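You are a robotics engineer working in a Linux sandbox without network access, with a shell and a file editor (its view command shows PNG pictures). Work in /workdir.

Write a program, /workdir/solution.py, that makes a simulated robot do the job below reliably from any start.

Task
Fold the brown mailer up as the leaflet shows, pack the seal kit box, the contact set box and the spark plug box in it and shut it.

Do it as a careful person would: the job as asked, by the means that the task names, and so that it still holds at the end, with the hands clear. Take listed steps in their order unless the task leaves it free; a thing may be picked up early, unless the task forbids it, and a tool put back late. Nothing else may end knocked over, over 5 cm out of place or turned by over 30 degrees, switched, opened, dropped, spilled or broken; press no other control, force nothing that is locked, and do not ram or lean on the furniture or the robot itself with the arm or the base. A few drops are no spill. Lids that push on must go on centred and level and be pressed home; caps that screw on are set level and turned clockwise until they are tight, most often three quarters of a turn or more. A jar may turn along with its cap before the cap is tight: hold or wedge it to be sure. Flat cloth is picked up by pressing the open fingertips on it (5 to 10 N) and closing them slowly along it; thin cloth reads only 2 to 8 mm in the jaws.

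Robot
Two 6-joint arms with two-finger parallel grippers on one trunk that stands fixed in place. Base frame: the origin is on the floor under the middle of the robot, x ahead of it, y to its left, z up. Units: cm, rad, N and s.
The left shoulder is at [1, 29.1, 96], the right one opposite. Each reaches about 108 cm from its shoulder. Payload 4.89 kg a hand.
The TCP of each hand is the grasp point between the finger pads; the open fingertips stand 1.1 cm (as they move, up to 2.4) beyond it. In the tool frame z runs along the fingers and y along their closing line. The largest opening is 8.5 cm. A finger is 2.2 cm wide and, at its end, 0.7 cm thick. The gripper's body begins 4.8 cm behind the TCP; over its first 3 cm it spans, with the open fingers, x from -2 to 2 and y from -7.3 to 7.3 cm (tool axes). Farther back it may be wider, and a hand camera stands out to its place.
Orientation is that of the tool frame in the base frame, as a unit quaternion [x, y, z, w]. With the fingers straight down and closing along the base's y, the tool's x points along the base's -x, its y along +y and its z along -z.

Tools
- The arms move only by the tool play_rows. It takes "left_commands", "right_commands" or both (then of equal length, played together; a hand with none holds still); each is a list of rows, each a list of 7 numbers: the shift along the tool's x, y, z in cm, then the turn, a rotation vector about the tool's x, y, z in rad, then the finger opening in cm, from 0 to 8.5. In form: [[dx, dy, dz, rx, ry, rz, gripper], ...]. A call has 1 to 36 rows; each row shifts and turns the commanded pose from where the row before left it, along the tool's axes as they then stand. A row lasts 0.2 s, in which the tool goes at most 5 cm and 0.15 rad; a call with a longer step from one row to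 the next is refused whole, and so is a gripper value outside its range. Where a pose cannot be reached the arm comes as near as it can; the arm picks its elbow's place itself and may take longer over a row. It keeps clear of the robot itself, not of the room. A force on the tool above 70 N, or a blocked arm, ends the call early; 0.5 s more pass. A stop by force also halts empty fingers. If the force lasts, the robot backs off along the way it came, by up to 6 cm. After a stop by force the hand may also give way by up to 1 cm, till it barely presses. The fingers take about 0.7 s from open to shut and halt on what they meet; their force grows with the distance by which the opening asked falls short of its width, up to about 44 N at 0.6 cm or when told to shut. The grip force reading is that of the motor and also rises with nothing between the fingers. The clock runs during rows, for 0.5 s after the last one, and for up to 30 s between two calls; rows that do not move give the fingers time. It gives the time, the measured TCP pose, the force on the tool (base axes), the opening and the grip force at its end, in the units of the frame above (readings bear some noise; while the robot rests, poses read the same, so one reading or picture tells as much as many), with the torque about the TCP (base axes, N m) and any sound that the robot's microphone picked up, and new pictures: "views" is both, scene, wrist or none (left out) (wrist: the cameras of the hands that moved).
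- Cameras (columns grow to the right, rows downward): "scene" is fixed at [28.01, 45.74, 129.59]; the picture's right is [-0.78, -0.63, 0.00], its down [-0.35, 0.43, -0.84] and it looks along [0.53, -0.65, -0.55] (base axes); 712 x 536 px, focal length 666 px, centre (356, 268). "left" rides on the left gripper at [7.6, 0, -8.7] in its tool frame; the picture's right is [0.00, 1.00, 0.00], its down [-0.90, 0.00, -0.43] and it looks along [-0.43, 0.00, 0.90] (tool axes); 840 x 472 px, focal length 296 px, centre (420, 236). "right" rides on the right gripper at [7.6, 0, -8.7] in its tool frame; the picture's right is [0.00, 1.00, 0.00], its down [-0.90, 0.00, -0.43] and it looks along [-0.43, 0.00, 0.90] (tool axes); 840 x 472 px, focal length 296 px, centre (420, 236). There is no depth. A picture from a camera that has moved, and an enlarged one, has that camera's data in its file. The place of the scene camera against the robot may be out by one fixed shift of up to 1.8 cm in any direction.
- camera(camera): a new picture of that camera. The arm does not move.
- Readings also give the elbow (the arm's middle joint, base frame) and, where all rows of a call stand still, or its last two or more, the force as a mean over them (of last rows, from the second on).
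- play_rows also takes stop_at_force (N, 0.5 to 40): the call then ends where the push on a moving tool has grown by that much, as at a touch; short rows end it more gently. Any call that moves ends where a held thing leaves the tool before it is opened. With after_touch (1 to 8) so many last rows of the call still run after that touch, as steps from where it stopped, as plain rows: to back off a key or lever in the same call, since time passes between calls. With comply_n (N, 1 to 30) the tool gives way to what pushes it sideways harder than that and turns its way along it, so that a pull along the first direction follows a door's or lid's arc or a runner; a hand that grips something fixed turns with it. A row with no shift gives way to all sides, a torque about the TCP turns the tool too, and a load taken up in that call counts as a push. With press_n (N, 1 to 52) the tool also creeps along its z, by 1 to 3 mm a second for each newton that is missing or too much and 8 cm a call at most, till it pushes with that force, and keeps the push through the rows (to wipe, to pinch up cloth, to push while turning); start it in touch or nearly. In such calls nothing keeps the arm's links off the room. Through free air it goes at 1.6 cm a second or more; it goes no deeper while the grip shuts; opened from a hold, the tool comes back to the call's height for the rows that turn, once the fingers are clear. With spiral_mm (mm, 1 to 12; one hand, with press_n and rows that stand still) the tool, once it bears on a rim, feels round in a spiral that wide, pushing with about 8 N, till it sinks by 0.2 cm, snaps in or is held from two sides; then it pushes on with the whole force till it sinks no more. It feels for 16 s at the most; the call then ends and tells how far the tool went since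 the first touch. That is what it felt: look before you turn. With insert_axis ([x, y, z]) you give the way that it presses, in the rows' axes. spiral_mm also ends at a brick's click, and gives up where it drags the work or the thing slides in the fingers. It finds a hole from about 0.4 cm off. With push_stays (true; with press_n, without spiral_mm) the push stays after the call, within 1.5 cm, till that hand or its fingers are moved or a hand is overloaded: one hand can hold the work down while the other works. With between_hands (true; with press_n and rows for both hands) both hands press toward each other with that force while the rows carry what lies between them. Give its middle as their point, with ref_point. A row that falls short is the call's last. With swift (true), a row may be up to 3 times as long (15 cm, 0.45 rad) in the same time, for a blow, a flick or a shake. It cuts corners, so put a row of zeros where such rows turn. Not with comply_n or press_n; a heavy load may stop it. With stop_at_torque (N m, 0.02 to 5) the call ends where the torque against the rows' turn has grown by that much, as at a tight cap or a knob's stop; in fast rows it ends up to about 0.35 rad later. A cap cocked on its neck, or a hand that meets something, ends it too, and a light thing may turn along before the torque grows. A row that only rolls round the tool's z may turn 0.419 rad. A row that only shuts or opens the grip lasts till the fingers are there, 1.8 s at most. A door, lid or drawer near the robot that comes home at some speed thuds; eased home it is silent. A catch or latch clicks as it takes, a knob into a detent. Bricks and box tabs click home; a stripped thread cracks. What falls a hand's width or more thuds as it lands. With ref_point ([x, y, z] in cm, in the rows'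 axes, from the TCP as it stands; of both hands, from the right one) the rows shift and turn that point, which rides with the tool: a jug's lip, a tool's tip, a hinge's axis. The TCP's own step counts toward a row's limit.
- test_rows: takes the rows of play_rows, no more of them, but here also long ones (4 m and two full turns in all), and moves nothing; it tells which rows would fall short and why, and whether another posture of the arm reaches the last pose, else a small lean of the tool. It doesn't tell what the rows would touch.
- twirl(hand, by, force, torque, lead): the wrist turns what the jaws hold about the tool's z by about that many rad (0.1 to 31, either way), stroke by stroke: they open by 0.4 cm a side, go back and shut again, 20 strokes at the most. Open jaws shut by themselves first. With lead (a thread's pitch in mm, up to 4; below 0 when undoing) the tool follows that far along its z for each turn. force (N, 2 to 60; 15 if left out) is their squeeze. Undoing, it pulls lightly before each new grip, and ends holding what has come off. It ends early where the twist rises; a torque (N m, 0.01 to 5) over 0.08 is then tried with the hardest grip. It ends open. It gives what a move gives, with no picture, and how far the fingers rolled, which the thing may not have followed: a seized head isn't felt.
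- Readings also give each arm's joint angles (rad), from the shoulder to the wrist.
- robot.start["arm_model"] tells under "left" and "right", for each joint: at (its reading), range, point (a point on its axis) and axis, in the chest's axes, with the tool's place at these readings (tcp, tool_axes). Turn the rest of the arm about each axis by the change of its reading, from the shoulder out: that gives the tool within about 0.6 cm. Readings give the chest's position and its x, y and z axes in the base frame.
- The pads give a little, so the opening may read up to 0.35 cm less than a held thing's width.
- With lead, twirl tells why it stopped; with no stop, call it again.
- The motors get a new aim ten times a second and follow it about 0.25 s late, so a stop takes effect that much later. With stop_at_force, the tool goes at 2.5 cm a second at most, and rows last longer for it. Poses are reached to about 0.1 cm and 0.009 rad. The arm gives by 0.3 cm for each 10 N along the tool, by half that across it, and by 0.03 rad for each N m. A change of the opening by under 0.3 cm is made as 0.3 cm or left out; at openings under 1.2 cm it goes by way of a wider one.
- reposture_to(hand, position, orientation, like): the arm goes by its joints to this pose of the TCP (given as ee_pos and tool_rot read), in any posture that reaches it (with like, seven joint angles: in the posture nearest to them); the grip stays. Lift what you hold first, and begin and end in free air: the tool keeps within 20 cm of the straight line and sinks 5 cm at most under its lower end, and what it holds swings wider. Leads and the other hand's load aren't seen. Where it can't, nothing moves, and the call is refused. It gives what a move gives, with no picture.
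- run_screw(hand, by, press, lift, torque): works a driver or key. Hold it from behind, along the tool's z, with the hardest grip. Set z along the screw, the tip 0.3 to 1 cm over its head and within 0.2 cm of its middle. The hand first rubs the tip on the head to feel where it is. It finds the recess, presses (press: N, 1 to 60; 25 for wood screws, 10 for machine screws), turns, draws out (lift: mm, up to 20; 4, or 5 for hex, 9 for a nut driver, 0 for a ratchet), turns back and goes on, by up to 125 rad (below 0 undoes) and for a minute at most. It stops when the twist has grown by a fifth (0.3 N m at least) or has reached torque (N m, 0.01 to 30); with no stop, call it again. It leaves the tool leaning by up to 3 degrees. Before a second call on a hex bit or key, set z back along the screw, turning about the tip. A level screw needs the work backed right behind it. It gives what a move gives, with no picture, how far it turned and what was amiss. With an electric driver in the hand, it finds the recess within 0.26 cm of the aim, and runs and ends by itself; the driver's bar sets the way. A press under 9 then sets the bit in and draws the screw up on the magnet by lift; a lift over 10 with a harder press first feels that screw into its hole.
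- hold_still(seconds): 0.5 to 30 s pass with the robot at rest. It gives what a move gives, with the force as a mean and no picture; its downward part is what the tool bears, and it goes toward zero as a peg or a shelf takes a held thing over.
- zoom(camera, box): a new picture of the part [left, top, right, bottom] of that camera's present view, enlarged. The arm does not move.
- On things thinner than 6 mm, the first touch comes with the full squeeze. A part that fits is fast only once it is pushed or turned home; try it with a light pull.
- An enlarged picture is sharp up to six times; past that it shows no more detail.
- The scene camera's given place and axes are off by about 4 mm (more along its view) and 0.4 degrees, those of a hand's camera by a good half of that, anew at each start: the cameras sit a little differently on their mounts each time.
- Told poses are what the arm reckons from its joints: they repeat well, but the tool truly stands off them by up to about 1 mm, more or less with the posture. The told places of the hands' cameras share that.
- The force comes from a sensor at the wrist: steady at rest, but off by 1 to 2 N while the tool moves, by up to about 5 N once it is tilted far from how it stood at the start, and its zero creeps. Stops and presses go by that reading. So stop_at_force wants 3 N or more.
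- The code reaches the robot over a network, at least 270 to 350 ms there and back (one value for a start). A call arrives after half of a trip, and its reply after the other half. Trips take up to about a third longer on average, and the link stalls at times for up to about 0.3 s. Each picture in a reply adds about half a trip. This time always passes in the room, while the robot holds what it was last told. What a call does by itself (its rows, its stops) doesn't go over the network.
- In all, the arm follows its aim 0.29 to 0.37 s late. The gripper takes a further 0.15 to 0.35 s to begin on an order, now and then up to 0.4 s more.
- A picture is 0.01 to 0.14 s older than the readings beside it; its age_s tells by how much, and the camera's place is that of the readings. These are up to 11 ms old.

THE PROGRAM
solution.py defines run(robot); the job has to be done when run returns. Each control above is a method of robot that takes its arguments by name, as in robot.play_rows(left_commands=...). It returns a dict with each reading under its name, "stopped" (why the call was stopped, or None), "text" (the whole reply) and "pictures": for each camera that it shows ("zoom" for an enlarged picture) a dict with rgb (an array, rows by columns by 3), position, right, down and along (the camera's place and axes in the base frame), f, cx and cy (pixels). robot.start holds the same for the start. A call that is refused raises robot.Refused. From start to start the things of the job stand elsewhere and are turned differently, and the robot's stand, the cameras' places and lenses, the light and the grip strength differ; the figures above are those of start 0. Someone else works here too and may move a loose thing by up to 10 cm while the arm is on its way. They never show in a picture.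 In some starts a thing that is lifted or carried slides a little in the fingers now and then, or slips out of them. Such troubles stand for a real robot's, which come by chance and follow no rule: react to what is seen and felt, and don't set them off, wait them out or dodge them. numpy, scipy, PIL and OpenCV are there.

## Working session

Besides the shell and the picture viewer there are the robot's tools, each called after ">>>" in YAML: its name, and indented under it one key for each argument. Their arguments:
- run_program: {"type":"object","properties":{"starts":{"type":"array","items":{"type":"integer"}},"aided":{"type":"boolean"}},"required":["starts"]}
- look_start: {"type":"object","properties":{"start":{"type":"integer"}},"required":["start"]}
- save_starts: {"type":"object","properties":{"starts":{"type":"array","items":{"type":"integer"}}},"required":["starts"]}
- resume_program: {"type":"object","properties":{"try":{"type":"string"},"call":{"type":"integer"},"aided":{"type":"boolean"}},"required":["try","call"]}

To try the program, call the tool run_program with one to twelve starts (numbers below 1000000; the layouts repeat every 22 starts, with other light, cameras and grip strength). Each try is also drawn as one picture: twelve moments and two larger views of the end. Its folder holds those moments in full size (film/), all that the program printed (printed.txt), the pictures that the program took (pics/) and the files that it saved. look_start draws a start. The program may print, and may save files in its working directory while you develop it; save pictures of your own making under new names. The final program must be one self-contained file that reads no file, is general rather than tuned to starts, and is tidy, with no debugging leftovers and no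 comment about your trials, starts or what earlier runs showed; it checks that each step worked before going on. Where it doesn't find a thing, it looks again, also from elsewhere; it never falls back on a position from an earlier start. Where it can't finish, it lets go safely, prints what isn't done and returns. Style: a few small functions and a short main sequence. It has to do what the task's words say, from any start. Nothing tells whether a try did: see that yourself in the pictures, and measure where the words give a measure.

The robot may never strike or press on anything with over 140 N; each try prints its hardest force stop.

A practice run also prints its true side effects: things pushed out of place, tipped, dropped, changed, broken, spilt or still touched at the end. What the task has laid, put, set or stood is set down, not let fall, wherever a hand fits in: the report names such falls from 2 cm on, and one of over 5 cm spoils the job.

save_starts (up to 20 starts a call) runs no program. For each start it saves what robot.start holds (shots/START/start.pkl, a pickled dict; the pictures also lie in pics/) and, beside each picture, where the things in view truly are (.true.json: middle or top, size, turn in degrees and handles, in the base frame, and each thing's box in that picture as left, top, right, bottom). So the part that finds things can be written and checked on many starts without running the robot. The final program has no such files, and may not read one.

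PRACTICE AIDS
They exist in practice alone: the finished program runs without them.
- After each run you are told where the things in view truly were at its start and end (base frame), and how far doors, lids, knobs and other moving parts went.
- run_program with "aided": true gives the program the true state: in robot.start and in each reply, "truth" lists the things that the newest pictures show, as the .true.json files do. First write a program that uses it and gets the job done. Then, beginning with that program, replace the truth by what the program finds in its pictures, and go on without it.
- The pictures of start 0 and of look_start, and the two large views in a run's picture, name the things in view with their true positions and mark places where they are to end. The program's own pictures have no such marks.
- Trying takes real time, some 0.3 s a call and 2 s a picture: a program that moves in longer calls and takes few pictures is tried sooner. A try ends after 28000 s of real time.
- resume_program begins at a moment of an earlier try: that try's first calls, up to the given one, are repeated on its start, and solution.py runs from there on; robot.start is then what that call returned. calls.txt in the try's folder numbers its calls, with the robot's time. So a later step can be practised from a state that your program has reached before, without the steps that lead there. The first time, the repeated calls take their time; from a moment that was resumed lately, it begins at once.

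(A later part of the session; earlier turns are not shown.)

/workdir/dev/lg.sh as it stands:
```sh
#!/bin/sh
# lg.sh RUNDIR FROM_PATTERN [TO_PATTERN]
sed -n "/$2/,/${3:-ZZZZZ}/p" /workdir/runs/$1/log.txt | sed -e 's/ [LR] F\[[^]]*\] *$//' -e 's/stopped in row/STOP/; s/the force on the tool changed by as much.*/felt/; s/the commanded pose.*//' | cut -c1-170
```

>>> run_program:
  starts: [312,313,319,322,329,315,318,326]
  aided: true

```text
start 312: the program ran to its end; ended at 723 s after 303 calls; force stops 0; side effects: none; picture: runs/046_start312/film.png
truly, at the start (base frame, cm): brown mailer middle [70.9, 0.5, 74.1], turned -105.0 degrees; seal kit box middle [80.5, -25.7, 74.9], turned -139.0 degrees; brown mailer inside top [71.3, 0.4, 74.3], turned -105.0 degrees; contact set box middle [93.7, -20.0, 74.9], turned 169.0 degrees; spark plug box middle [96.8, 41.8, 75.1], turned 92.0 degrees; brown mailer right inner wall middle [65.9, -18.0, 74.1], turned to 0.0 degrees (shut 90.0, open 0.0); brown mailer right wall top middle [66.7, -14.9, 74.1], turned to 0.0 degrees (shut 90.0, open 0.0); brown mailer right outer wall middle [67.6, -11.8, 74.1], turned to -0.0 degrees (shut 90.0, open 0.0); brown mailer right front ear middle [59.7, -8.8, 74.1], turned to -0.0 degrees (shut 90.0, open 0.0); brown mailer right back ear middle [75.9, -13.3, 74.1], turned to 0.0 degrees (shut 90.0, open 0.0); brown mailer left front ear middle [65.9, 14.3, 74.1], turned to -0.0 degrees (shut 90.0, open 0.0); brown mailer left inner wall middle [76.0, 19.0, 74.1], turned to 0.0 degrees (shut 90.0, open 0.0); brown mailer left wall top middle [75.1, 15.9, 74.1], turned to 0.0 degrees (shut 90.0, open 0.0); brown mailer left outer wall middle [74.3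, 12.8, 74.1], turned to -0.0 degrees (shut 90.0, open 0.0); brown mailer right lid wing middle [84.5, -14.4, 74.1], turned to 0.0 degrees (shut 90.0, open 0.0); brown mailer front wall middle [62.7, 2.7, 74.1], turned to 0.0 degrees (shut 90.0, open 0.0)
truly, at the end (base frame, cm): brown mailer right wall top middle [66.9, -7.8, 79.9], turned to 93.7 degrees (shut 90.0, open 0.0); brown mailer left wall top middle [67.1, 11.2, 79.9], turned to 93.5 degrees (shut 90.0, open 0.0); brown mailer right outer wall middle [66.9, -8.1, 77.1], turned to 89.5 degrees (shut 90.0, open 0.0); brown mailer left outer wall middle [67.1, 11.6, 77.1], turned to 89.5 degrees (shut 90.0, open 0.0); brown mailer right lid wing middle [66.9, -7.0, 77.6], turned to 88.9 degrees (shut 90.0, open 0.0); brown mailer left lid wing middle [67.1, 10.4, 77.6], turned to 88.9 degrees (shut 90.0, open 0.0); brown mailer right inner wall middle [66.9, -7.4, 77.1], turned to 85.5 degrees (shut 90.0, open 0.0); brown mailer left inner wall middle [67.1, 10.8, 77.1], turned to 85.8 degrees (shut 90.0, open 0.0); brown mailer lid middle [67.0, 1.7, 79.7], turned to 91.1 degrees (shut 90.0, open 0.0); brown mailer front wall middle [61.3, 1.8, 77.0], turned to 89.1 degrees (shut 90.0, open 0.0); brown mailer tuck flap middle [61.6, 1.8, 76.9], turned to 88.5 degrees (shut 90.0, open 0.0); brown mailer back wall middle [72.6, 1.6, 77.1], turned to 91.3 degrees (shut 90.0, open 0.0)
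truly, parts that move: brown mailer right inner wall turns from 90 (shut) to 0 (open) degrees: 0 at the start, 0 to 106.9 on the way, 85.5 at the end; brown mailer right wall top turns from 90 (shut) to 0 (open) degrees: 0 at the start, 0 to 98.7 on the way, 93.7 at the end; brown mailer right outer wall turns from 90 (shut) to 0 (open) degrees: -0 at the start, -0 to 90.4 on the way, 89.5 at the end; brown mailer right front ear turns from 90 (shut) to 0 (open) degrees: -0 at the start, -73.9 to 168.4 on the way, 89.5 at the end; brown mailer right back ear turns from 90 (shut) to 0 (open) degrees: 0 at the start, -70.7 to 165.3 on the way, 89.5 at the end; brown mailer left front ear turns from 90 (shut) to 0 (open) degrees: -0 at the start, -72.8 to 172 on the way, 89.5 at the end; brown mailer left inner wall turns from 90 (shut) to 0 (open) degrees: 0 at the start, 0 to 110.7 on the way, 85.8 at the end; brown mailer left wall top turns from 90 (shut) to 0 (open) degrees: 0 at the start, 0 to 95.2 on the way, 93.5 at the end
move the contact set box out of the way: stopped in row 4 (right hand): the held thing left the tool; the commanded pose is now the measured one
pack the boxes: forced drop
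The mailer is folded, packed and shut.

start 313: the program ran to its end; ended at 778 s after 334 calls; force stops 0; side effects: none; picture: runs/046_start313/film.png
truly, at the start (base frame, cm): brown mailer middle [73.5, 4.7, 74.1], turned -77.0 degrees; seal kit box middle [88.6, -19.9, 74.9], turned -99.0 degrees; brown mailer inside top [73.8, 4.8, 74.3], turned -77.0 degrees; contact set box middle [77.0, -23.2, 74.9], turned -74.0 degrees; spark plug box middle [85.1, 37.1, 75.1], turned -81.0 degrees; brown mailer left front ear middle [62.6, 14.6, 74.1], turned to -0.0 degrees (shut 90.0, open 0.0); brown mailer left inner wall middle [69.3, 23.4, 74.1], turned to 0.0 degrees (shut 90.0, open 0.0); brown mailer left wall top middle [70.0, 20.3, 74.1], turned to 0.0 degrees (shut 90.0, open 0.0); brown mailer left outer wall middle [70.7, 17.2, 74.1], turned to -0.0 degrees (shut 90.0, open 0.0); brown mailer right front ear middle [67.9, -8.8, 74.1], turned to -0.0 degrees (shut 90.0, open 0.0); brown mailer right inner wall middle [77.7, -14.0, 74.1], turned to 0.0 degrees (shut 90.0, open 0.0); brown mailer right wall top middle [77.0, -10.9, 74.1], turned to 0.0 degrees (shut 90.0, open 0.0); brown mailer left back ear middle [79.0, 18.3, 74.1], turned to 0.0 degrees (shut 90.0, open 0.0); brown mailer right outer wall middle [76.3, -7.7, 74.1], turned to -0.0 degrees (shut 90.0, open 0.0); brown mailer front wall middle [65.1, 2.9, 74.1], turned to 0.0 degrees (shut 90.0, open 0.0); brown mailer right back ear middle [84.3, -5.1, 74.1], turned to 0.0 degrees (shut 90.0, open 0.0)
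truly, at the end (base frame, cm): brown mailer right wall top middle [71.9, -7.0, 79.9], turned to 93.7 degrees (shut 90.0, open 0.0); brown mailer left wall top middle [71.0, 12.0, 79.9], turned to 93.2 degrees (shut 90.0, open 0.0); brown mailer right outer wall middle [71.9, -7.4, 77.1], turned to 89.5 degrees (shut 90.0, open 0.0); brown mailer right lid wing middle [71.9, -6.3, 77.6], turned to 88.9 degrees (shut 90.0, open 0.0); brown mailer left outer wall middle [70.9, 12.3, 77.1], turned to 89.5 degrees (shut 90.0, open 0.0); brown mailer left lid wing middle [71.1, 11.2, 77.6], turned to 88.9 degrees (shut 90.0, open 0.0); brown mailer right inner wall middle [71.9, -6.7, 77.1], turned to 85.6 degrees (shut 90.0, open 0.0); brown mailer left inner wall middle [71.0, 11.6, 77.1], turned to 86.0 degrees (shut 90.0, open 0.0); brown mailer lid middle [71.5, 2.5, 79.7], turned to 91.5 degrees (shut 90.0, open 0.0); brown mailer front wall middle [65.8, 2.2, 77.0], turned to 89.4 degrees (shut 90.0, open 0.0); brown mailer tuck flap middle [66.1, 2.2, 76.9], turned to 88.1 degrees (shut 90.0, open 0.0); brown mailer back wall middle [77.0, 2.8, 77.1], turned to 91.0 degrees (shut 90.0, open 0.0)
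truly, parts that move: brown mailer left front ear turns from 90 (shut) to 0 (open) degrees: -0 at the start, -72.5 to 172 on the way, 89.5 at the end; brown mailer left inner wall turns from 90 (shut) to 0 (open) degrees: 0 at the start, 0 to 110.7 on the way, 86 at the end; brown mailer left wall top turns from 90 (shut) to 0 (open) degrees: 0 at the start, 0 to 95.2 on the way, 93.2 at the end; brown mailer left outer wall turns from 90 (shut) to 0 (open) degrees: -0 at the start, -0 to 90.6 on the way, 89.5 at the end; brown mailer right front ear turns from 90 (shut) to 0 (open) degrees: -0 at the start, -74 to 170.5 on the way, 89.5 at the end; brown mailer right inner wall turns from 90 (shut) to 0 (open) degrees: 0 at the start, 0 to 107.4 on the way, 85.6 at the end; brown mailer right wall top turns from 90 (shut) to 0 (open) degrees: 0 at the start, 0 to 98.3 on the way, 93.7 at the end; brown mailer left back ear turns from 90 (shut) to 0 (open) degrees: 0 at the start, -70.3 to 172 on the way, 89.5 at the end
pack the boxes: the contact set box is not between the jaws
pack the boxes: forced drop
The mailer is folded, packed and shut.

start 319: the program ran to its end; ended at 723 s after 318 calls; force stops 0; side effects: none; picture: runs/046_start319/film.png
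truly, at the start (base frame, cm): brown mailer middle [77.8, -3.0, 74.1], turned -89.0 degrees; seal kit box middle [72.8, -33.4, 74.9], turned 2.0 degrees; brown mailer inside top [78.2, -3.0, 74.3], turned -89.0 degrees; contact set box middle [73.0, -46.7, 74.9], turned -42.0 degrees; spark plug box middle [80.5, 23.1, 75.1], turned 132.0 degrees; brown mailer left front ear middle [69.2, 8.8, 74.1], turned to -0.0 degrees (shut 90.0, open 0.0); brown mailer front wall middle [69.3, -3.1, 74.1], turned to 0.0 degrees (shut 90.0, open 0.0); brown mailer left outer wall middle [77.6, 9.7, 74.1], turned to -0.0 degrees (shut 90.0, open 0.0); brown mailer left wall top middle [77.6, 13.0, 74.1], turned to 0.0 degrees (shut 90.0, open 0.0); brown mailer left inner wall middle [77.5, 16.1, 74.1], turned to 0.0 degrees (shut 90.0, open 0.0); brown mailer right front ear middle [69.6, -15.1, 74.1], turned to -0.0 degrees (shut 90.0, open 0.0); brown mailer right inner wall middle [78.1, -22.2, 74.1], turned to 0.0 degrees (shut 90.0, open 0.0); brown mailer left back ear middle [86.1, 9.1, 74.1], turned to 0.0 degrees (shut 90.0, open 0.0); brown mailer right wall top middle [78.0, -19.0, 74.1], turned to 0.0 degrees (shut 90.0, open 0.0); brown mailer back wall middle [86.4, -2.9, 74.1], turned to -0.0 degrees (shut 90.0, open 0.0); brown mailer right outer wall middle [78.0, -15.8, 74.1], turned to -0.0 degrees (shut 90.0, open 0.0)
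truly, at the end (base frame, cm): brown mailer right wall top middle [67.6, -13.5, 79.9], turned to 93.7 degrees (shut 90.0, open 0.0); brown mailer left wall top middle [66.8, 5.5, 79.9], turned to 90.9 degrees (shut 90.0, open 0.0); brown mailer right outer wall middle [67.6, -13.8, 77.1], turned to 89.5 degrees (shut 90.0, open 0.0); brown mailer left outer wall middle [66.8, 5.8, 77.1], turned to 89.5 degrees (shut 90.0, open 0.0); brown mailer right lid wing middle [67.6, -12.7, 77.6], turned to 88.9 degrees (shut 90.0, open 0.0); brown mailer left lid wing middle [66.9, 4.7, 77.6], turned to 88.9 degrees (shut 90.0, open 0.0); brown mailer left inner wall middle [66.9, 5.1, 77.1], turned to 88.4 degrees (shut 90.0, open 0.0); brown mailer right inner wall middle [67.6, -13.1, 77.1], turned to 85.6 degrees (shut 90.0, open 0.0); brown mailer lid middle [67.2, -4.0, 79.7], turned to 91.1 degrees (shut 90.0, open 0.0); brown mailer front wall middle [61.5, -4.2, 77.0], turned to 89.1 degrees (shut 90.0, open 0.0); brown mailer tuck flap middle [61.8, -4.2, 76.9], turned to 88.4 degrees (shut 90.0, open 0.0); brown mailer back wall middle [72.8, -3.8, 77.1], turned to 91.3 degrees (shut 90.0, open 0.0)
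truly, parts that move: brown mailer left front ear turns from 90 (shut) to 0 (open) degrees: -0 at the start, -72 to 172 on the way, 89.5 at the end; brown mailer front wall turns from 90 (shut) to 0 (open) degrees: 0 at the start, -0.4 to 160.1 on the way, 89.1 at the end; brown mailer left outer wall turns from 90 (shut) to 0 (open) degrees: -0 at the start, -0 to 90.6 on the way, 89.5 at the end; brown mailer left wall top turns from 90 (shut) to 0 (open) degrees: 0 at the start, 0 to 91 on the way, 90.9 at the end; brown mailer left inner wall turns from 90 (shut) to 0 (open) degrees: 0 at the start, 0 to 113.9 on the way, 88.4 at the end; brown mailer right front ear turns from 90 (shut) to 0 (open) degrees: -0 at the start, -74.8 to 169.8 on the way, 89.5 at the end; brown mailer right inner wall turns from 90 (shut) to 0 (open) degrees: 0 at the start, 0 to 107.2 on the way, 85.6 at the end; brown mailer left back ear turns from 90 (shut) to 0 (open) degrees: 0 at the start, -68.9 to 172 on the way, 89.5 at the end
pack the boxes: stopped in row 3 (right hand): the held thing left the tool; the commanded pose is now the measured one
pack the boxes: forced drop
The mailer is folded, packed and shut.

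start 322: the program ran to its end; ended at 800 s after 345 calls; force stops 0; side effects: none; picture: runs/046_start322/film.png
truly, at the start (base frame, cm): brown mailer middle [78.4, 17.2, 74.1], turned -82.0 degrees; seal kit box middle [92.6, -4.1, 74.9], turned 26.0 degrees; brown mailer inside top [78.8, 17.3, 74.3], turned -82.0 degrees; contact set box middle [92.5, -22.9, 74.9], turned -151.0 degrees; spark plug box middle [87.9, 35.5, 75.1], turned 152.0 degrees; brown mailer left front ear middle [68.3, 27.9, 74.1], turned to -0.0 degrees (shut 90.0, open 0.0); brown mailer left outer wall middle [76.5, 29.8, 74.1], turned to -0.0 degrees (shut 90.0, open 0.0); brown mailer left wall top middle [76.1, 33.0, 74.1], turned to 0.0 degrees (shut 90.0, open 0.0); brown mailer left inner wall middle [75.6, 36.2, 74.1], turned to 0.0 degrees (shut 90.0, open 0.0); brown mailer front wall middle [70.0, 16.0, 74.1], turned to 0.0 degrees (shut 90.0, open 0.0); brown mailer left back ear middle [85.0, 30.3, 74.1], turned to 0.0 degrees (shut 90.0, open 0.0); brown mailer right front ear middle [71.8, 4.1, 74.1], turned to -0.0 degrees (shut 90.0, open 0.0); brown mailer right inner wall middle [81.2, -1.7, 74.1], turned to 0.0 degrees (shut 90.0, open 0.0); brown mailer right wall top middle [80.7, 1.4, 74.1], turned to 0.0 degrees (shut 90.0, open 0.0); brown mailer back wall middle [86.9, 18.5, 74.1], turned to -0.0 degrees (shut 90.0, open 0.0); brown mailer right outer wall middle [80.2, 4.6, 74.1], turned to -0.0 degrees (shut 90.0, open 0.0)
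truly, at the end (base frame, cm): brown mailer right wall top middle [66.4, -2.1, 79.9], turned to 93.4 degrees (shut 90.0, open 0.0); brown mailer left wall top middle [66.5, 16.9, 79.9], turned to 93.4 degrees (shut 90.0, open 0.0); brown mailer right outer wall middle [66.4, -2.4, 77.1], turned to 89.5 degrees (shut 90.0, open 0.0); brown mailer left outer wall middle [66.5, 17.3, 77.1], turned to 89.5 degrees (shut 90.0, open 0.0); brown mailer right lid wing middle [66.4, -1.3, 77.6], turned to 88.9 degrees (shut 90.0, open 0.0); brown mailer left lid wing middle [66.5, 16.2, 77.6], turned to 88.9 degrees (shut 90.0, open 0.0); brown mailer right inner wall middle [66.4, -1.7, 77.1], turned to 85.9 degrees (shut 90.0, open 0.0); brown mailer left inner wall middle [66.5, 16.6, 77.1], turned to 85.8 degrees (shut 90.0, open 0.0); brown mailer lid middle [66.5, 7.4, 79.7], turned to 91.1 degrees (shut 90.0, open 0.0); brown mailer front wall middle [60.7, 7.4, 77.0], turned to 89.1 degrees (shut 90.0, open 0.0); brown mailer tuck flap middle [61.0, 7.4, 76.9], turned to 88.4 degrees (shut 90.0, open 0.0); brown mailer back wall middle [72.0, 7.4, 77.1], turned to 91.3 degrees (shut 90.0, open 0.0)
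truly, parts that move: brown mailer left front ear turns from 90 (shut) to 0 (open) degrees: -0 at the start, -71.4 to 172 on the way, 89.5 at the end; brown mailer left outer wall turns from 90 (shut) to 0 (open) degrees: -0 at the start, -0 to 90.7 on the way, 89.5 at the end; brown mailer left wall top turns from 90 (shut) to 0 (open) degrees: 0 at the start, -0.5 to 95 on the way, 93.4 at the end; brown mailer left inner wall turns from 90 (shut) to 0 (open) degrees: 0 at the start, 0 to 110.7 on the way, 85.8 at the end; brown mailer front wall turns from 90 (shut) to 0 (open) degrees: 0 at the start, -0.6 to 159.3 on the way, 89.1 at the end; brown mailer left back ear turns from 90 (shut) to 0 (open) degrees: 0 at the start, -70.1 to 171.5 on the way, 89.5 at the end; brown mailer right front ear turns from 90 (shut) to 0 (open) degrees: -0 at the start, -72 to 171.9 on the way, 89.5 at the end; brown mailer right inner wall turns from 90 (shut) to 0 (open) degrees: 0 at the start, 0 to 107.5 on the way, 85.9 at the end
pack the boxes: the contact set box is not between the jaws
pack the boxes: forced drop
The mailer is folded, packed and shut.

start 329: the program ran to its end; ended at 682 s after 294 calls; force stops 0; side effects: none; picture: runs/046_start329/film.png
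truly, at the start (base frame, cm): brown mailer middle [66.4, 9.0, 74.1], turned -118.0 degrees; seal kit box middle [75.1, -22.5, 74.9], turned 73.0 degrees; brown mailer inside top [66.7, 8.8, 74.3], turned -118.0 degrees; contact set box middle [94.6, -28.6, 74.9], turned -62.0 degrees; spark plug box middle [90.0, 29.6, 75.1], turned -96.0 degrees; brown mailer front wall middle [58.8, 12.9, 74.1], turned to 0.0 degrees (shut 90.0, open 0.0); brown mailer left front ear middle [64.5, 23.5, 74.1], turned to -0.0 degrees (shut 90.0, open 0.0); brown mailer right front ear middle [53.3, 2.3, 74.1], turned to -0.0 degrees (shut 90.0, open 0.0); brown mailer left outer wall middle [72.3, 20.2, 74.1], turned to -0.0 degrees (shut 90.0, open 0.0); brown mailer left wall top middle [73.8, 23.1, 74.1], turned to 0.0 degrees (shut 90.0, open 0.0); brown mailer right inner wall middle [57.4, -8.0, 74.1], turned to 0.0 degrees (shut 90.0, open 0.0); brown mailer right outer wall middle [60.4, -2.3, 74.1], turned to -0.0 degrees (shut 90.0, open 0.0); brown mailer left inner wall middle [75.3, 25.9, 74.1], turned to 0.0 degrees (shut 90.0, open 0.0); brown mailer right wall top middle [58.9, -5.2, 74.1], turned to 0.0 degrees (shut 90.0, open 0.0); brown mailer back wall middle [73.9, 5.0, 74.1], turned to -0.0 degrees (shut 90.0, open 0.0); brown mailer left back ear middle [79.4, 15.6, 74.1], turned to 0.0 degrees (shut 90.0, open 0.0)
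truly, at the end (base frame, cm): brown mailer left wall top middle [61.8, 11.2, 79.9], turned to 93.2 degrees (shut 90.0, open 0.0); brown mailer right wall top middle [62.6, -7.8, 79.9], turned to 93.7 degrees (shut 90.0, open 0.0); brown mailer left outer wall middle [61.8, 11.5, 77.1], turned to 89.5 degrees (shut 90.0, open 0.0); brown mailer left lid wing middle [61.8, 10.4, 77.6], turned to 88.9 degrees (shut 90.0, open 0.0); brown mailer right outer wall middle [62.6, -8.2, 77.1], turned to 89.5 degrees (shut 90.0, open 0.0); brown mailer right lid wing middle [62.6, -7.1, 77.6], turned to 88.9 degrees (shut 90.0, open 0.0); brown mailer left inner wall middle [61.8, 10.8, 77.1], turned to 86.0 degrees (shut 90.0, open 0.0); brown mailer right inner wall middle [62.5, -7.5, 77.1], turned to 85.6 degrees (shut 90.0, open 0.0); brown mailer lid middle [62.2, 1.7, 79.7], turned to 91.1 degrees (shut 90.0, open 0.0); brown mailer front wall middle [56.5, 1.4, 77.0], turned to 89.1 degrees (shut 90.0, open 0.0); brown mailer tuck flap middle [56.8, 1.4, 76.9], turned to 88.4 degrees (shut 90.0, open 0.0); brown mailer back wall middle [67.7, 1.9, 77.1], turned to 91.3 degrees (shut 90.0, open 0.0)
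truly, parts that move: brown mailer front wall turns from 90 (shut) to 0 (open) degrees: 0 at the start, 0 to 159.8 on the way, 89.1 at the end; brown mailer left front ear turns from 90 (shut) to 0 (open) degrees: -0 at the start, -72.9 to 172 on the way, 89.5 at the end; brown mailer right front ear turns from 90 (shut) to 0 (open) degrees: -0 at the start, -73.7 to 169.9 on the way, 89.5 at the end; brown mailer left outer wall turns from 90 (shut) to 0 (open) degrees: -0 at the start, -0 to 90.9 on the way, 89.5 at the end; brown mailer left wall top turns from 90 (shut) to 0 (open) degrees: 0 at the start, 0 to 95 on the way, 93.2 at the end; brown mailer right inner wall turns from 90 (shut) to 0 (open) degrees: 0 at the start, 0 to 107.5 on the way, 85.6 at the end; brown mailer right outer wall turns from 90 (shut) to 0 (open) degrees: -0 at the start, -0 to 90.4 on the way, 89.5 at the end; brown mailer left inner wall turns from 90 (shut) to 0 (open) degrees: 0 at the start, 0 to 111.2 on the way, 86 at the end
pack the boxes: forced drop
The mailer is folded, packed and shut.

start 315: the program ran to its end; ended at 926 s after 393 calls; force stops 0; side effects: none; picture: runs/046_start315/film.png
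truly, at the start (base frame, cm): brown mailer middle [69.5, 6.0, 74.1], turned -64.0 degrees; seal kit box middle [78.3, -25.5, 74.9], turned -42.0 degrees; brown mailer inside top [69.9, 6.2, 74.3], turned -64.0 degrees; contact set box middle [89.5, -12.3, 74.9], turned -82.0 degrees; spark plug box middle [90.5, 26.8, 75.1], turned 132.0 degrees; brown mailer left inner wall middle [61.0, 23.2, 74.1], turned to 0.0 degrees (shut 90.0, open 0.0); brown mailer left front ear middle [56.7, 13.0, 74.1], turned to -0.0 degrees (shut 90.0, open 0.0); brown mailer left wall top middle [62.4, 20.3, 74.1], turned to 0.0 degrees (shut 90.0, open 0.0); brown mailer right front ear middle [67.3, -8.5, 74.1], turned to -0.0 degrees (shut 90.0, open 0.0); brown mailer left outer wall middle [63.9, 17.4, 74.1], turned to -0.0 degrees (shut 90.0, open 0.0); brown mailer front wall middle [61.9, 2.2, 74.1], turned to 0.0 degrees (shut 90.0, open 0.0); brown mailer left back ear middle [71.8, 20.5, 74.1], turned to 0.0 degrees (shut 90.0, open 0.0); brown mailer right wall top middle [76.6, -8.3, 74.1], turned to 0.0 degrees (shut 90.0, open 0.0); brown mailer right outer wall middle [75.2, -5.4, 74.1], turned to -0.0 degrees (shut 90.0, open 0.0); brown mailer right inner wall middle [78.0, -11.2, 74.1], turned to 0.0 degrees (shut 90.0, open 0.0); brown mailer back wall middle [77.2, 9.8, 74.1], turned to -0.0 degrees (shut 90.0, open 0.0)
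truly, at the end (base frame, cm): brown mailer left wall top middle [62.6, 13.9, 79.9], turned to 93.4 degrees (shut 90.0, open 0.0); brown mailer right wall top middle [63.3, -5.1, 79.9], turned to 93.6 degrees (shut 90.0, open 0.0); brown mailer left outer wall middle [62.6, 14.2, 77.1], turned to 89.5 degrees (shut 90.0, open 0.0); brown mailer right outer wall middle [63.4, -5.5, 77.1], turned to 89.5 degrees (shut 90.0, open 0.0); brown mailer left lid wing middle [62.7, 13.1, 77.6], turned to 88.9 degrees (shut 90.0, open 0.0); brown mailer right lid wing middle [63.3, -4.4, 77.6], turned to 88.9 degrees (shut 90.0, open 0.0); brown mailer left inner wall middle [62.6, 13.5, 77.1], turned to 85.8 degrees (shut 90.0, open 0.0); brown mailer right inner wall middle [63.3, -4.8, 77.1], turned to 85.6 degrees (shut 90.0, open 0.0); brown mailer lid middle [63.0, 4.4, 79.7], turned to 91.1 degrees (shut 90.0, open 0.0); brown mailer front wall middle [57.3, 4.2, 77.0], turned to 89.1 degrees (shut 90.0, open 0.0); brown mailer tuck flap middle [57.6, 4.2, 76.9], turned to 88.4 degrees (shut 90.0, open 0.0); brown mailer back wall middle [68.6, 4.6, 77.1], turned to 91.3 degrees (shut 90.0, open 0.0)
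truly, parts that move: brown mailer left inner wall turns from 90 (shut) to 0 (open) degrees: 0 at the start, 0 to 110.7 on the way, 85.8 at the end; brown mailer left front ear turns from 90 (shut) to 0 (open) degrees: -0 at the start, -72.8 to 172 on the way, 89.5 at the end; brown mailer left wall top turns from 90 (shut) to 0 (open) degrees: 0 at the start, 0 to 95 on the way, 93.4 at the end; brown mailer right front ear turns from 90 (shut) to 0 (open) degrees: -0 at the start, -73.6 to 168 on the way, 89.5 at the end; brown mailer left outer wall turns from 90 (shut) to 0 (open) degrees: -0 at the start, -0 to 90.6 on the way, 89.5 at the end; brown mailer front wall turns from 90 (shut) to 0 (open) degrees: 0 at the start, 0 to 159.7 on the way, 89.1 at the end; brown mailer left back ear turns from 90 (shut) to 0 (open) degrees: 0 at the start, -69.9 to 172 on the way, 89.5 at the end; brown mailer right wall top turns from 90 (shut) to 0 (open) degrees: 0 at the start, 0 to 98.6 on the way, 93.6 at the end
pack the boxes: stopped in row 18 (right hand): the held thing left the tool; the commanded pose is now the measured one
pack the boxes: forced drop
The mailer is folded, packed and shut.

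start 318: the program ran to its end; ended at 651 s after 287 calls; force stops 0; side effects: spark plug box was let fall 5 cm into its place; picture: runs/046_start318/film.png
truly, at the start (base frame, cm): brown mailer middle [75.7, -7.6, 74.1], turned -69.0 degrees; seal kit box middle [67.7, -30.0, 74.9], turned -95.0 degrees; brown mailer inside top [76.0, -7.5, 74.3], turned -69.0 degrees; contact set box middle [94.2, -25.1, 74.9], turned -40.0 degrees; spark plug box middle [97.9, 22.2, 75.1], turned 155.0 degrees; brown mailer right front ear middle [72.0, -21.8, 74.1], turned to -0.0 degrees (shut 90.0, open 0.0); brown mailer right inner wall middle [82.4, -25.6, 74.1], turned to 0.0 degrees (shut 90.0, open 0.0); brown mailer right wall top middle [81.3, -22.6, 74.1], turned to 0.0 degrees (shut 90.0, open 0.0); brown mailer right outer wall middle [80.2, -19.6, 74.1], turned to -0.0 degrees (shut 90.0, open 0.0); brown mailer front wall middle [67.7, -10.6, 74.1], turned to 0.0 degrees (shut 90.0, open 0.0); brown mailer left inner wall middle [68.9, 10.3, 74.1], turned to 0.0 degrees (shut 90.0, open 0.0); brown mailer right back ear middle [87.8, -15.9, 74.1], turned to 0.0 degrees (shut 90.0, open 0.0); brown mailer left wall top middle [70.1, 7.3, 74.1], turned to 0.0 degrees (shut 90.0, open 0.0); brown mailer left front ear middle [63.6, 0.6, 74.1], turned to -0.0 degrees (shut 90.0, open 0.0); brown mailer left outer wall middle [71.2, 4.3, 74.1], turned to -0.0 degrees (shut 90.0, open 0.0); brown mailer back wall middle [83.7, -4.6, 74.1], turned to -0.0 degrees (shut 90.0, open 0.0)
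truly, at the end (base frame, cm): brown mailer right wall top middle [66.2, -13.2, 79.9], turned to 93.8 degrees (shut 90.0, open 0.0); brown mailer left wall top middle [66.6, 5.9, 79.9], turned to 93.5 degrees (shut 90.0, open 0.0); brown mailer right outer wall middle [66.2, -13.5, 77.1], turned to 89.5 degrees (shut 90.0, open 0.0); brown mailer right lid wing middle [66.2, -12.4, 77.6], turned to 88.9 degrees (shut 90.0, open 0.0); brown mailer left outer wall middle [66.6, 6.2, 77.1], turned to 89.5 degrees (shut 90.0, open 0.0); brown mailer left lid wing middle [66.6, 5.1, 77.6], turned to 88.9 degrees (shut 90.0, open 0.0); brown mailer right inner wall middle [66.2, -12.8, 77.1], turned to 85.5 degrees (shut 90.0, open 0.0); brown mailer left inner wall middle [66.6, 5.5, 77.1], turned to 85.8 degrees (shut 90.0, open 0.0); brown mailer lid middle [66.4, -3.6, 79.7], turned to 91.1 degrees (shut 90.0, open 0.0); brown mailer front wall middle [60.7, -3.5, 77.0], turned to 89.1 degrees (shut 90.0, open 0.0); brown mailer tuck flap middle [61.0, -3.5, 76.9], turned to 88.5 degrees (shut 90.0, open 0.0); brown mailer back wall middle [72.0, -3.8, 77.1], turned to 91.3 degrees (shut 90.0, open 0.0)
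truly, parts that move: brown mailer right front ear turns from 90 (shut) to 0 (open) degrees: -0 at the start, -73.5 to 171.2 on the way, 89.5 at the end; brown mailer right inner wall turns from 90 (shut) to 0 (open) degrees: 0 at the start, 0 to 107.3 on the way, 85.5 at the end; brown mailer right wall top turns from 90 (shut) to 0 (open) degrees: 0 at the start, 0 to 98.6 on the way, 93.8 at the end; brown mailer right outer wall turns from 90 (shut) to 0 (open) degrees: -0 at the start, -0 to 90.5 on the way, 89.5 at the end; brown mailer front wall turns from 90 (shut) to 0 (open) degrees: 0 at the start, -0.5 to 159.7 on the way, 89.1 at the end; brown mailer left inner wall turns from 90 (shut) to 0 (open) degrees: 0 at the start, 0 to 110.9 on the way, 85.8 at the end; brown mailer right back ear turns from 90 (shut) to 0 (open) degrees: 0 at the start, -68.9 to 162.6 on the way, 89.5 at the end; brown mailer left wall top turns from 90 (shut) to 0 (open) degrees: 0 at the start, 0 to 95 on the way, 93.5 at the end
pack the boxes: forced drop
The mailer is folded, packed and shut.

start 326: the program ran to its end; ended at 698 s after 320 calls; force stops 0; side effects: none; picture: runs/046_start326/film.png
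truly, at the start (base frame, cm): brown mailer middle [69.5, 13.8, 74.1], turned -116.0 degrees; seal kit box middle [92.6, -17.0, 74.9], turned 18.0 degrees; brown mailer inside top [69.8, 13.6, 74.3], turned -116.0 degrees; contact set box middle [62.3, -17.6, 74.9], turned -172.0 degrees; spark plug box middle [99.7, 28.7, 75.1], turned 29.0 degrees; brown mailer right inner wall middle [61.2, -3.5, 74.1], turned to 0.0 degrees (shut 90.0, open 0.0); brown mailer right wall top middle [62.5, -0.6, 74.1], turned to 0.0 degrees (shut 90.0, open 0.0); brown mailer right outer wall middle [63.9, 2.3, 74.1], turned to -0.0 degrees (shut 90.0, open 0.0); brown mailer right front ear middle [56.7, 6.6, 74.1], turned to -0.0 degrees (shut 90.0, open 0.0); brown mailer right back ear middle [71.9, -0.7, 74.1], turned to 0.0 degrees (shut 90.0, open 0.0); brown mailer left front ear middle [67.1, 28.2, 74.1], turned to -0.0 degrees (shut 90.0, open 0.0); brown mailer left wall top middle [76.4, 28.2, 74.1], turned to 0.0 degrees (shut 90.0, open 0.0); brown mailer left inner wall middle [77.8, 31.0, 74.1], turned to 0.0 degrees (shut 90.0, open 0.0); brown mailer left outer wall middle [75.0, 25.3, 74.1], turned to -0.0 degrees (shut 90.0, open 0.0); brown mailer front wall middle [61.8, 17.5, 74.1], turned to 0.0 degrees (shut 90.0, open 0.0); brown mailer right lid wing middle [80.1, -3.4, 74.1], turned to 0.0 degrees (shut 90.0, open 0.0)
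truly, at the end (base frame, cm): brown mailer left wall top middle [62.0, 12.9, 79.9], turned to 93.5 degrees (shut 90.0, open 0.0); brown mailer right wall top middle [62.3, -6.2, 79.9], turned to 93.8 degrees (shut 90.0, open 0.0); brown mailer left outer wall middle [62.0, 13.2, 77.1], turned to 89.5 degrees (shut 90.0, open 0.0); brown mailer left lid wing middle [62.0, 12.1, 77.6], turned to 88.9 degrees (shut 90.0, open 0.0); brown mailer right outer wall middle [62.3, -6.5, 77.1], turned to 89.5 degrees (shut 90.0, open 0.0); brown mailer right lid wing middle [62.4, -5.4, 77.6], turned to 88.9 degrees (shut 90.0, open 0.0); brown mailer left inner wall middle [62.0, 12.5, 77.1], turned to 85.8 degrees (shut 90.0, open 0.0); brown mailer right inner wall middle [62.3, -5.8, 77.1], turned to 85.5 degrees (shut 90.0, open 0.0); brown mailer lid middle [62.2, 3.4, 79.7], turned to 91.1 degrees (shut 90.0, open 0.0); brown mailer front wall middle [56.5, 3.2, 77.0], turned to 89.1 degrees (shut 90.0, open 0.0); brown mailer tuck flap middle [56.8, 3.3, 76.9], turned to 88.4 degrees (shut 90.0, open 0.0); brown mailer back wall middle [67.7, 3.5, 77.1], turned to 91.3 degrees (shut 90.0, open 0.0)
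truly, parts that move: brown mailer right inner wall turns from 90 (shut) to 0 (open) degrees: 0 at the start, 0 to 107.5 on the way, 85.5 at the end; brown mailer right wall top turns from 90 (shut) to 0 (open) degrees: 0 at the start, -0.9 to 98 on the way, 93.8 at the end; brown mailer right outer wall turns from 90 (shut) to 0 (open) degrees: -0 at the start, -0 to 90.4 on the way, 89.5 at the end; brown mailer right front ear turns from 90 (shut) to 0 (open) degrees: -0 at the start, -73.9 to 171.6 on the way, 89.5 at the end; brown mailer right back ear turns from 90 (shut) to 0 (open) degrees: 0 at the start, -69.3 to 162.5 on the way, 89.5 at the end; brown mailer left front ear turns from 90 (shut) to 0 (open) degrees: -0 at the start, -73.4 to 172 on the way, 89.5 at the end; brown mailer left wall top turns from 90 (shut) to 0 (open) degrees: 0 at the start, 0 to 95 on the way, 93.5 at the end; brown mailer left inner wall turns from 90 (shut) to 0 (open) degrees: 0 at the start, 0 to 113.5 on the way, 85.8 at the end
move the contact set box out of the way: stopped in row 2 (right hand): the held thing left the tool; the commanded pose is now the measured one
pack the boxes: forced drop
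The mailer is folded, packed and shut.
```

```bash
cd /workdir/dev; for s in 312 313 319 322 329 315 318 326; do echo "== $s $(grep DROP /workdir/runs/046_start$s/log.txt) | $(grep -c drag_home:5 /workdir/runs/046_start$s/log.txt) drags, $(grep -c push_clear /workdir/runs/046_start$s/log.txt) push | $(grep 'LID True' /workdir/runs/046_start$s/log.txt)"; sed '/crease_flaps/,$d' /workdir/runs/046_start$s/log.txt | grep -e BOX -e SEE | grep -B1 -A0 BOX | tail -6 | cut -c1-90 | grep BOX | tail -3; done; for s in 313 322; do grep -B7 -A14 "not between" /workdir/runs/046_start$s/log.txt | grep -e BOX -e pick:2 -e PRINT | cut -c1-120; done
```

```text
== 312     DROP contact set box -2.78 | 2 drags, 0 push |     LID True 86.06
    BOX contact set box [67.32,7.53,-3.49]  true [66.7,7.2,75.2,177.0]
    BOX seal kit box [67.4,-3.59,177.75]  true [66.8,-3.5,75.2,177.0]
    BOX spark plug box [67.11,2.54,-1.13]  true [66.7,2.4,75.4,179.0]
== 313     DROP spark plug box 11.6 | 0 drags, 2 push |     LID True 86.32
    BOX contact set box [71.61,8.4,181.19]  true [71.5,8.0,75.2,4.0]
    BOX spark plug box [71.98,2.62,2.22]  true [71.6,2.4,75.4,2.0]
    BOX seal kit box [72.21,-3.28,180.87]  true [72.0,-3.4,75.2,-179.0]
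== 319     DROP spark plug box 10.01 | 1 drags, 2 push |     LID True 84.23
    BOX contact set box [67.62,2.12,-1.17]  true [67.1,1.8,75.2,3.0]
    BOX spark plug box [67.56,-3.61,1.44]  true [67.1,-3.8,75.4,-179.0]
    BOX seal kit box [68.0,-8.89,2.64]  true [67.4,-8.9,75.2,2.0]
== 322     DROP contact set box -11.41 | 0 drags, 8 push |     LID True 86.5
    BOX contact set box [67.01,13.39,180.67]  true [66.6,13.2,75.2,-178.0]
    BOX spark plug box [66.95,7.96,0.52]  true [66.7,7.9,75.4,-179.0]
    BOX seal kit box [66.91,1.64,-0.74]  true [66.8,1.8,75.2,0.0]
== 329     DROP spark plug box 12.02 | 0 drags, 2 push |     LID True 84.96
    BOX spark plug box [63.13,1.93,180.01]  true [62.7,1.9,75.4,1.0]
    BOX contact set box [63.22,7.52,178.11]  true [62.8,7.4,75.2,2.0]
    BOX seal kit box [63.47,-3.89,0.09]  true [63.0,-3.7,75.2,0.0]
== 315     DROP contact set box -5.09 | 7 drags, 0 push |     LID True 85.21
    BOX contact set box [63.12,10.13,-1.17]  true [62.8,9.9,75.2,-179.0]
    BOX seal kit box [62.87,-1.82,1.76]  true [62.6,-1.6,75.2,1.0]
    BOX seal kit box [62.83,-1.59,0.56]  true [62.6,-1.6,75.2,1.0]
== 318     DROP spark plug box 5.26 | 0 drags, 0 push |     LID True 85.97
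    BOX contact set box [66.93,2.3,180.01]  true [66.7,2.0,75.2,3.0]
    BOX spark plug box [89.37,29.3,-0.12]  true [89.3,29.0,75.1,180.0]
    BOX spark plug box [67.51,2.12,177.86]  true [66.7,1.6,77.2,179.0]
== 326     DROP spark plug box 10.43 | 0 drags, 2 push |     LID True 87.05
    BOX seal kit box [62.82,-1.94,0.93]  true [62.5,-1.9,75.2,0.0]
    BOX contact set box [62.4,9.51,-1.09]  true [62.4,9.3,75.2,-178.0]
    BOX spark plug box [62.67,3.69,0.21]  true [62.5,3.6,75.4,0.0]
    BOX contact set box [82.53,-32.36,179.86]  true [82.4,-32.5,74.9,0.0]
196 pick:20 t468 L F[0,-1,0] R [10.3,-36.6,0.7] F[0,0,2] g3.75/0 
197 pick:23 t470 L F[0,-1,0] R [10.3,-36.6,0.6] F[0,-1,1] g3.43/0 
PRINT pack the boxes: the contact set box is not between the jaws
    BOX contact set box [87.74,-38.7,179.45]  true [87.6,-38.8,74.9,-1.0]
207 pick:20 t488 L F[1,0,0] R [15.4,-43.1,0.6] F[0,0,1] g3.97/6 
208 pick:26 t490 L F[0,0,0] R [15.4,-43.1,4.1] F[0,0,0] g3.97/7 
    BOX contact set box [92.43,-22.89,28.47]  true [92.5,-22.9,74.9,-151.0]
210 pick:20 t495 L F[0,0,0] R [25.5,-27.5,0.5] F[0,0,1] g3.76/0 
211 pick:23 t497 L F[0,0,0] R [25.5,-27.5,0.5] F[0,0,1] g3.49/0 
PRINT pack the boxes: the contact set box is not between the jaws
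    BOX contact set box [96.06,-16.4,30.99]  true [96.2,-16.5,74.9,-149.0]
    BOX contact set box [96.02,-16.49,30.48]  true [96.2,-16.5,74.9,-149.0]
223 pick:20 t518 L F[0,0,0] R [29.4,-21.2,0.9] F[0,0,2] g4.00/6 
224 pick:26 t520 L F[0,0,0] R [29.4,-21.2,4.4] F[0,0,0] g4.00/7 
```

```bash
cd /workdir/dev; ./lg.sh 046_start315 DROP crease_flaps | grep -v -e "err \[" -e SEE -e let_go -e _park -e "pick:[12]" -e set_down -e carry_in | cut -c1-110 | head -70
```

```text
    DROP contact set box -5.09
PRINT pack the boxes: forced drop
    BOX contact set box [64.3,0.02,182.55]  true [63.3,-1.2,77.0,-177.0]
232 look_in:2 t536 L F[0,0,0] R [-1.0,-3.1,15.1] F[1,0,0] g6.05/0 
    BOX contact set box [64.46,-1.33,183.54]  true [63.3,-1.2,77.0,-177.0]
235 drag_home:5 t543 L F[0,0,0] R [1.6,-5.3,9.1] F[1,0,1] 
236 drag_home:6 t548 L F[0,0,0] R [1.7,-5.3,3.9] F[1,1,1] STOP 24 (right hand): felt
237 drag_home:8 t556 L F[0,0,0] R [0.4,4.8,0.3] F[0,-5,7] 
238 drag_home:9 t558 L F[0,0,0] R [0.3,4.9,8.0] F[0,1,0] 
239 look_in:2 t560 L F[0,0,0] R [-1.1,0.1,14.8] F[1,0,1] g6.07/0 
    BOX contact set box [63.8,2.03,2.48]  true [62.9,2.0,76.2,-179.0]
    BOX seal kit box [63.69,-1.72,0.7]  true [63.2,-1.6,75.2,1.0]
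245 look_in:2 t569 L F[0,0,0] R [-0.9,-1.7,15.0] F[1,1,0] g6.00/0 
    BOX contact set box [63.78,2.09,2.94]  true [62.9,2.0,76.2,-179.0]
248 drag_home:5 t575 L F[0,0,0] R [1.2,-2.2,9.1] F[0,1,1] 
249 drag_home:6 t581 L F[0,0,0] R [1.2,-2.1,3.5] F[1,1,1] STOP 26 (right hand): felt
250 drag_home:8 t589 L F[0,0,0] R [0.5,5.3,0.3] F[1,-4,5] 
251 drag_home:9 t591 L F[0,0,0] R [0.4,5.4,8.1] F[0,1,0] 
252 look_in:2 t593 L F[0,0,0] R [-1.1,0.1,14.8] F[0,1,1] g6.00/0 
    BOX contact set box [63.74,1.87,11.72]  true [62.9,2.1,76.2,-179.0]
    BOX seal kit box [63.6,-1.92,175.39]  true [63.1,-1.6,75.2,1.0]
258 look_in:2 t604 L F[0,0,0] R [-1.0,-4.9,15.0] F[1,1,1] g6.05/0 
    BOX seal kit box [63.56,-1.76,7.7]  true [63.1,-1.6,75.2,1.0]
261 drag_home:5 t610 L F[0,0,0] R [0.8,-6.1,9.1] F[0,1,1] 
262 drag_home:6 t617 L F[0,0,0] R [0.8,-6.0,2.2] F[1,1,1] STOP 31 (right hand): felt
263 drag_home:8 t620 L F[0,0,0] R [0.4,-5.2,2.2] F[1,-1,4] 
264 drag_home:9 t621 L F[0,0,0] R [0.4,-5.1,9.9] F[1,1,0] 
265 look_in:2 t623 L F[0,0,0] R [-1.1,0.0,14.8] F[1,1,1] g6.00/0 
    BOX seal kit box [63.3,-0.84,180.83]  true [62.7,-0.7,75.2,1.0]
271 look_in:2 t634 L F[0,0,0] R [-0.9,-1.9,15.1] F[0,1,0] g6.05/0 
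    BOX contact set box [63.61,2.79,183.3]  true [62.8,2.7,76.3,-179.0]
274 drag_home:5 t640 L F[0,0,0] R [1.0,-1.6,9.1] F[1,1,0] 
275 drag_home:6 t646 L F[0,0,0] R [1.1,-1.5,3.4] F[1,1,2] STOP 26 (right hand): felt
276 drag_home:8 t654 L F[0,0,0] R [0.3,5.2,0.3] F[0,-3,5] 
277 drag_home:9 t656 L F[0,0,0] R [0.3,5.2,8.1] F[0,1,0] 
278 look_in:2 t657 L F[0,0,0] R [-1.1,0.0,14.8] F[1,0,1] g6.05/0 
    BOX contact set box [63.59,2.79,3.27]  true [62.7,2.7,76.1,-179.0]
    BOX seal kit box [63.27,-1.35,1.05]  true [62.7,-1.3,75.2,1.0]
284 look_in:2 t669 L F[0,0,0] R [-0.9,-1.2,15.0] F[0,1,0] g5.95/0 
    BOX contact set box [63.5,2.79,3.66]  true [62.7,2.7,76.1,-179.0]
287 drag_home:5 t675 L F[0,0,0] R [0.9,-1.5,9.1] F[1,1,1] 
288 drag_home:6 t681 L F[0,0,0] R [0.9,-1.4,3.2] F[1,2,2] STOP 27 (right hand): felt
289 drag_home:8 t689 L F[0,0,0] R [0.5,5.2,0.3] F[1,-2,5] 
290 drag_home:9 t691 L F[0,0,0] R [0.5,5.2,8.1] F[0,0,0] 
291 look_in:2 t693 L F[0,0,0] R [-1.1,0.0,14.8] F[1,1,1] g6.05/0 
    BOX contact set box [63.41,2.99,2.41]  true [62.6,2.9,76.0,-179.0]
    BOX seal kit box [63.04,-1.66,178.91]  true [62.6,-1.5,75.2,1.0]
297 look_in:2 t704 L F[0,0,0] R [-1.0,-1.1,15.0] F[0,1,0] g6.05/0 
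    BOX contact set box [63.4,2.95,2.74]  true [62.6,2.9,76.0,-179.0]
300 drag_home:5 t710 L F[0,0,0] R [0.8,-1.4,9.1] F[1,1,1] 
301 drag_home:6 t716 L F[0,0,0] R [0.8,-1.3,3.2] F[0,1,0] STOP 27 (right hand): felt
302 drag_home:8 t724 L F[0,0,0] R [0.5,5.4,2.1] F[1,-2,5] 
303 drag_home:9 t726 L F[0,0,0] R [0.4,5.5,9.9] F[0,0,0] 
304 look_in:2 t728 L F[0,0,0] R [-1.1,0.1,14.8] F[0,0,1] g5.95/0 
    BOX contact set box [62.52,8.61,-2.84]  true [62.2,8.4,75.2,-179.0]
    BOX seal kit box [62.88,-1.86,1.68]  true [62.6,-1.6,75.2,1.0]
310 look_in:2 t739 L [-1.1,3.3,15.0] F[0,0,0] g5.95/0
    BOX contact set box [62.39,8.56,-0.02]  true [62.2,8.4,75.2,-179.0]
313 drag_home:5 t743 L [-0.2,4.1,8.9] F[0,0,0]
314 drag_home:6 t750 L [-0.3,3.9,2.1] F[0,0,1] R F[1,1,1] STOP 31 (left hand): felt
315 drag_home:8 t753 L [0.4,5.3,2.1] F[-1,-2,4]
316 drag_home:9 t755 L [0.3,5.5,9.9] F[0,0,0]
317 look_in:2 t757 L [-1.0,0.0,14.8] F[0,0,0] g6.00/0
    BOX contact set box [63.06,10.09,-2.4]  true [62.8,9.9,75.2,-179.0]
    BOX seal kit box [62.88,-1.87,1.49]  true [62.6,-1.6,75.2,1.0]
323 look_in:2 t766 L F[0,0,0] R [-1.0,-4.9,15.0] F[1,0,1] g6.05/0 
    BOX seal kit box [62.79,-1.59,1.34]  true [62.6,-1.6,75.2,1.0]
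329 pick:9 t779 L [28.5,32.8,9.8] F[0,0,0] g4.80/0
    BOX spark plug box [90.24,38.07,180.24]  true [90.1,38.0,75.1,-180.0]
343 put_in:15 t805 L [0.0,0.1,10.0] F[0,0,0] g2.95/0
```

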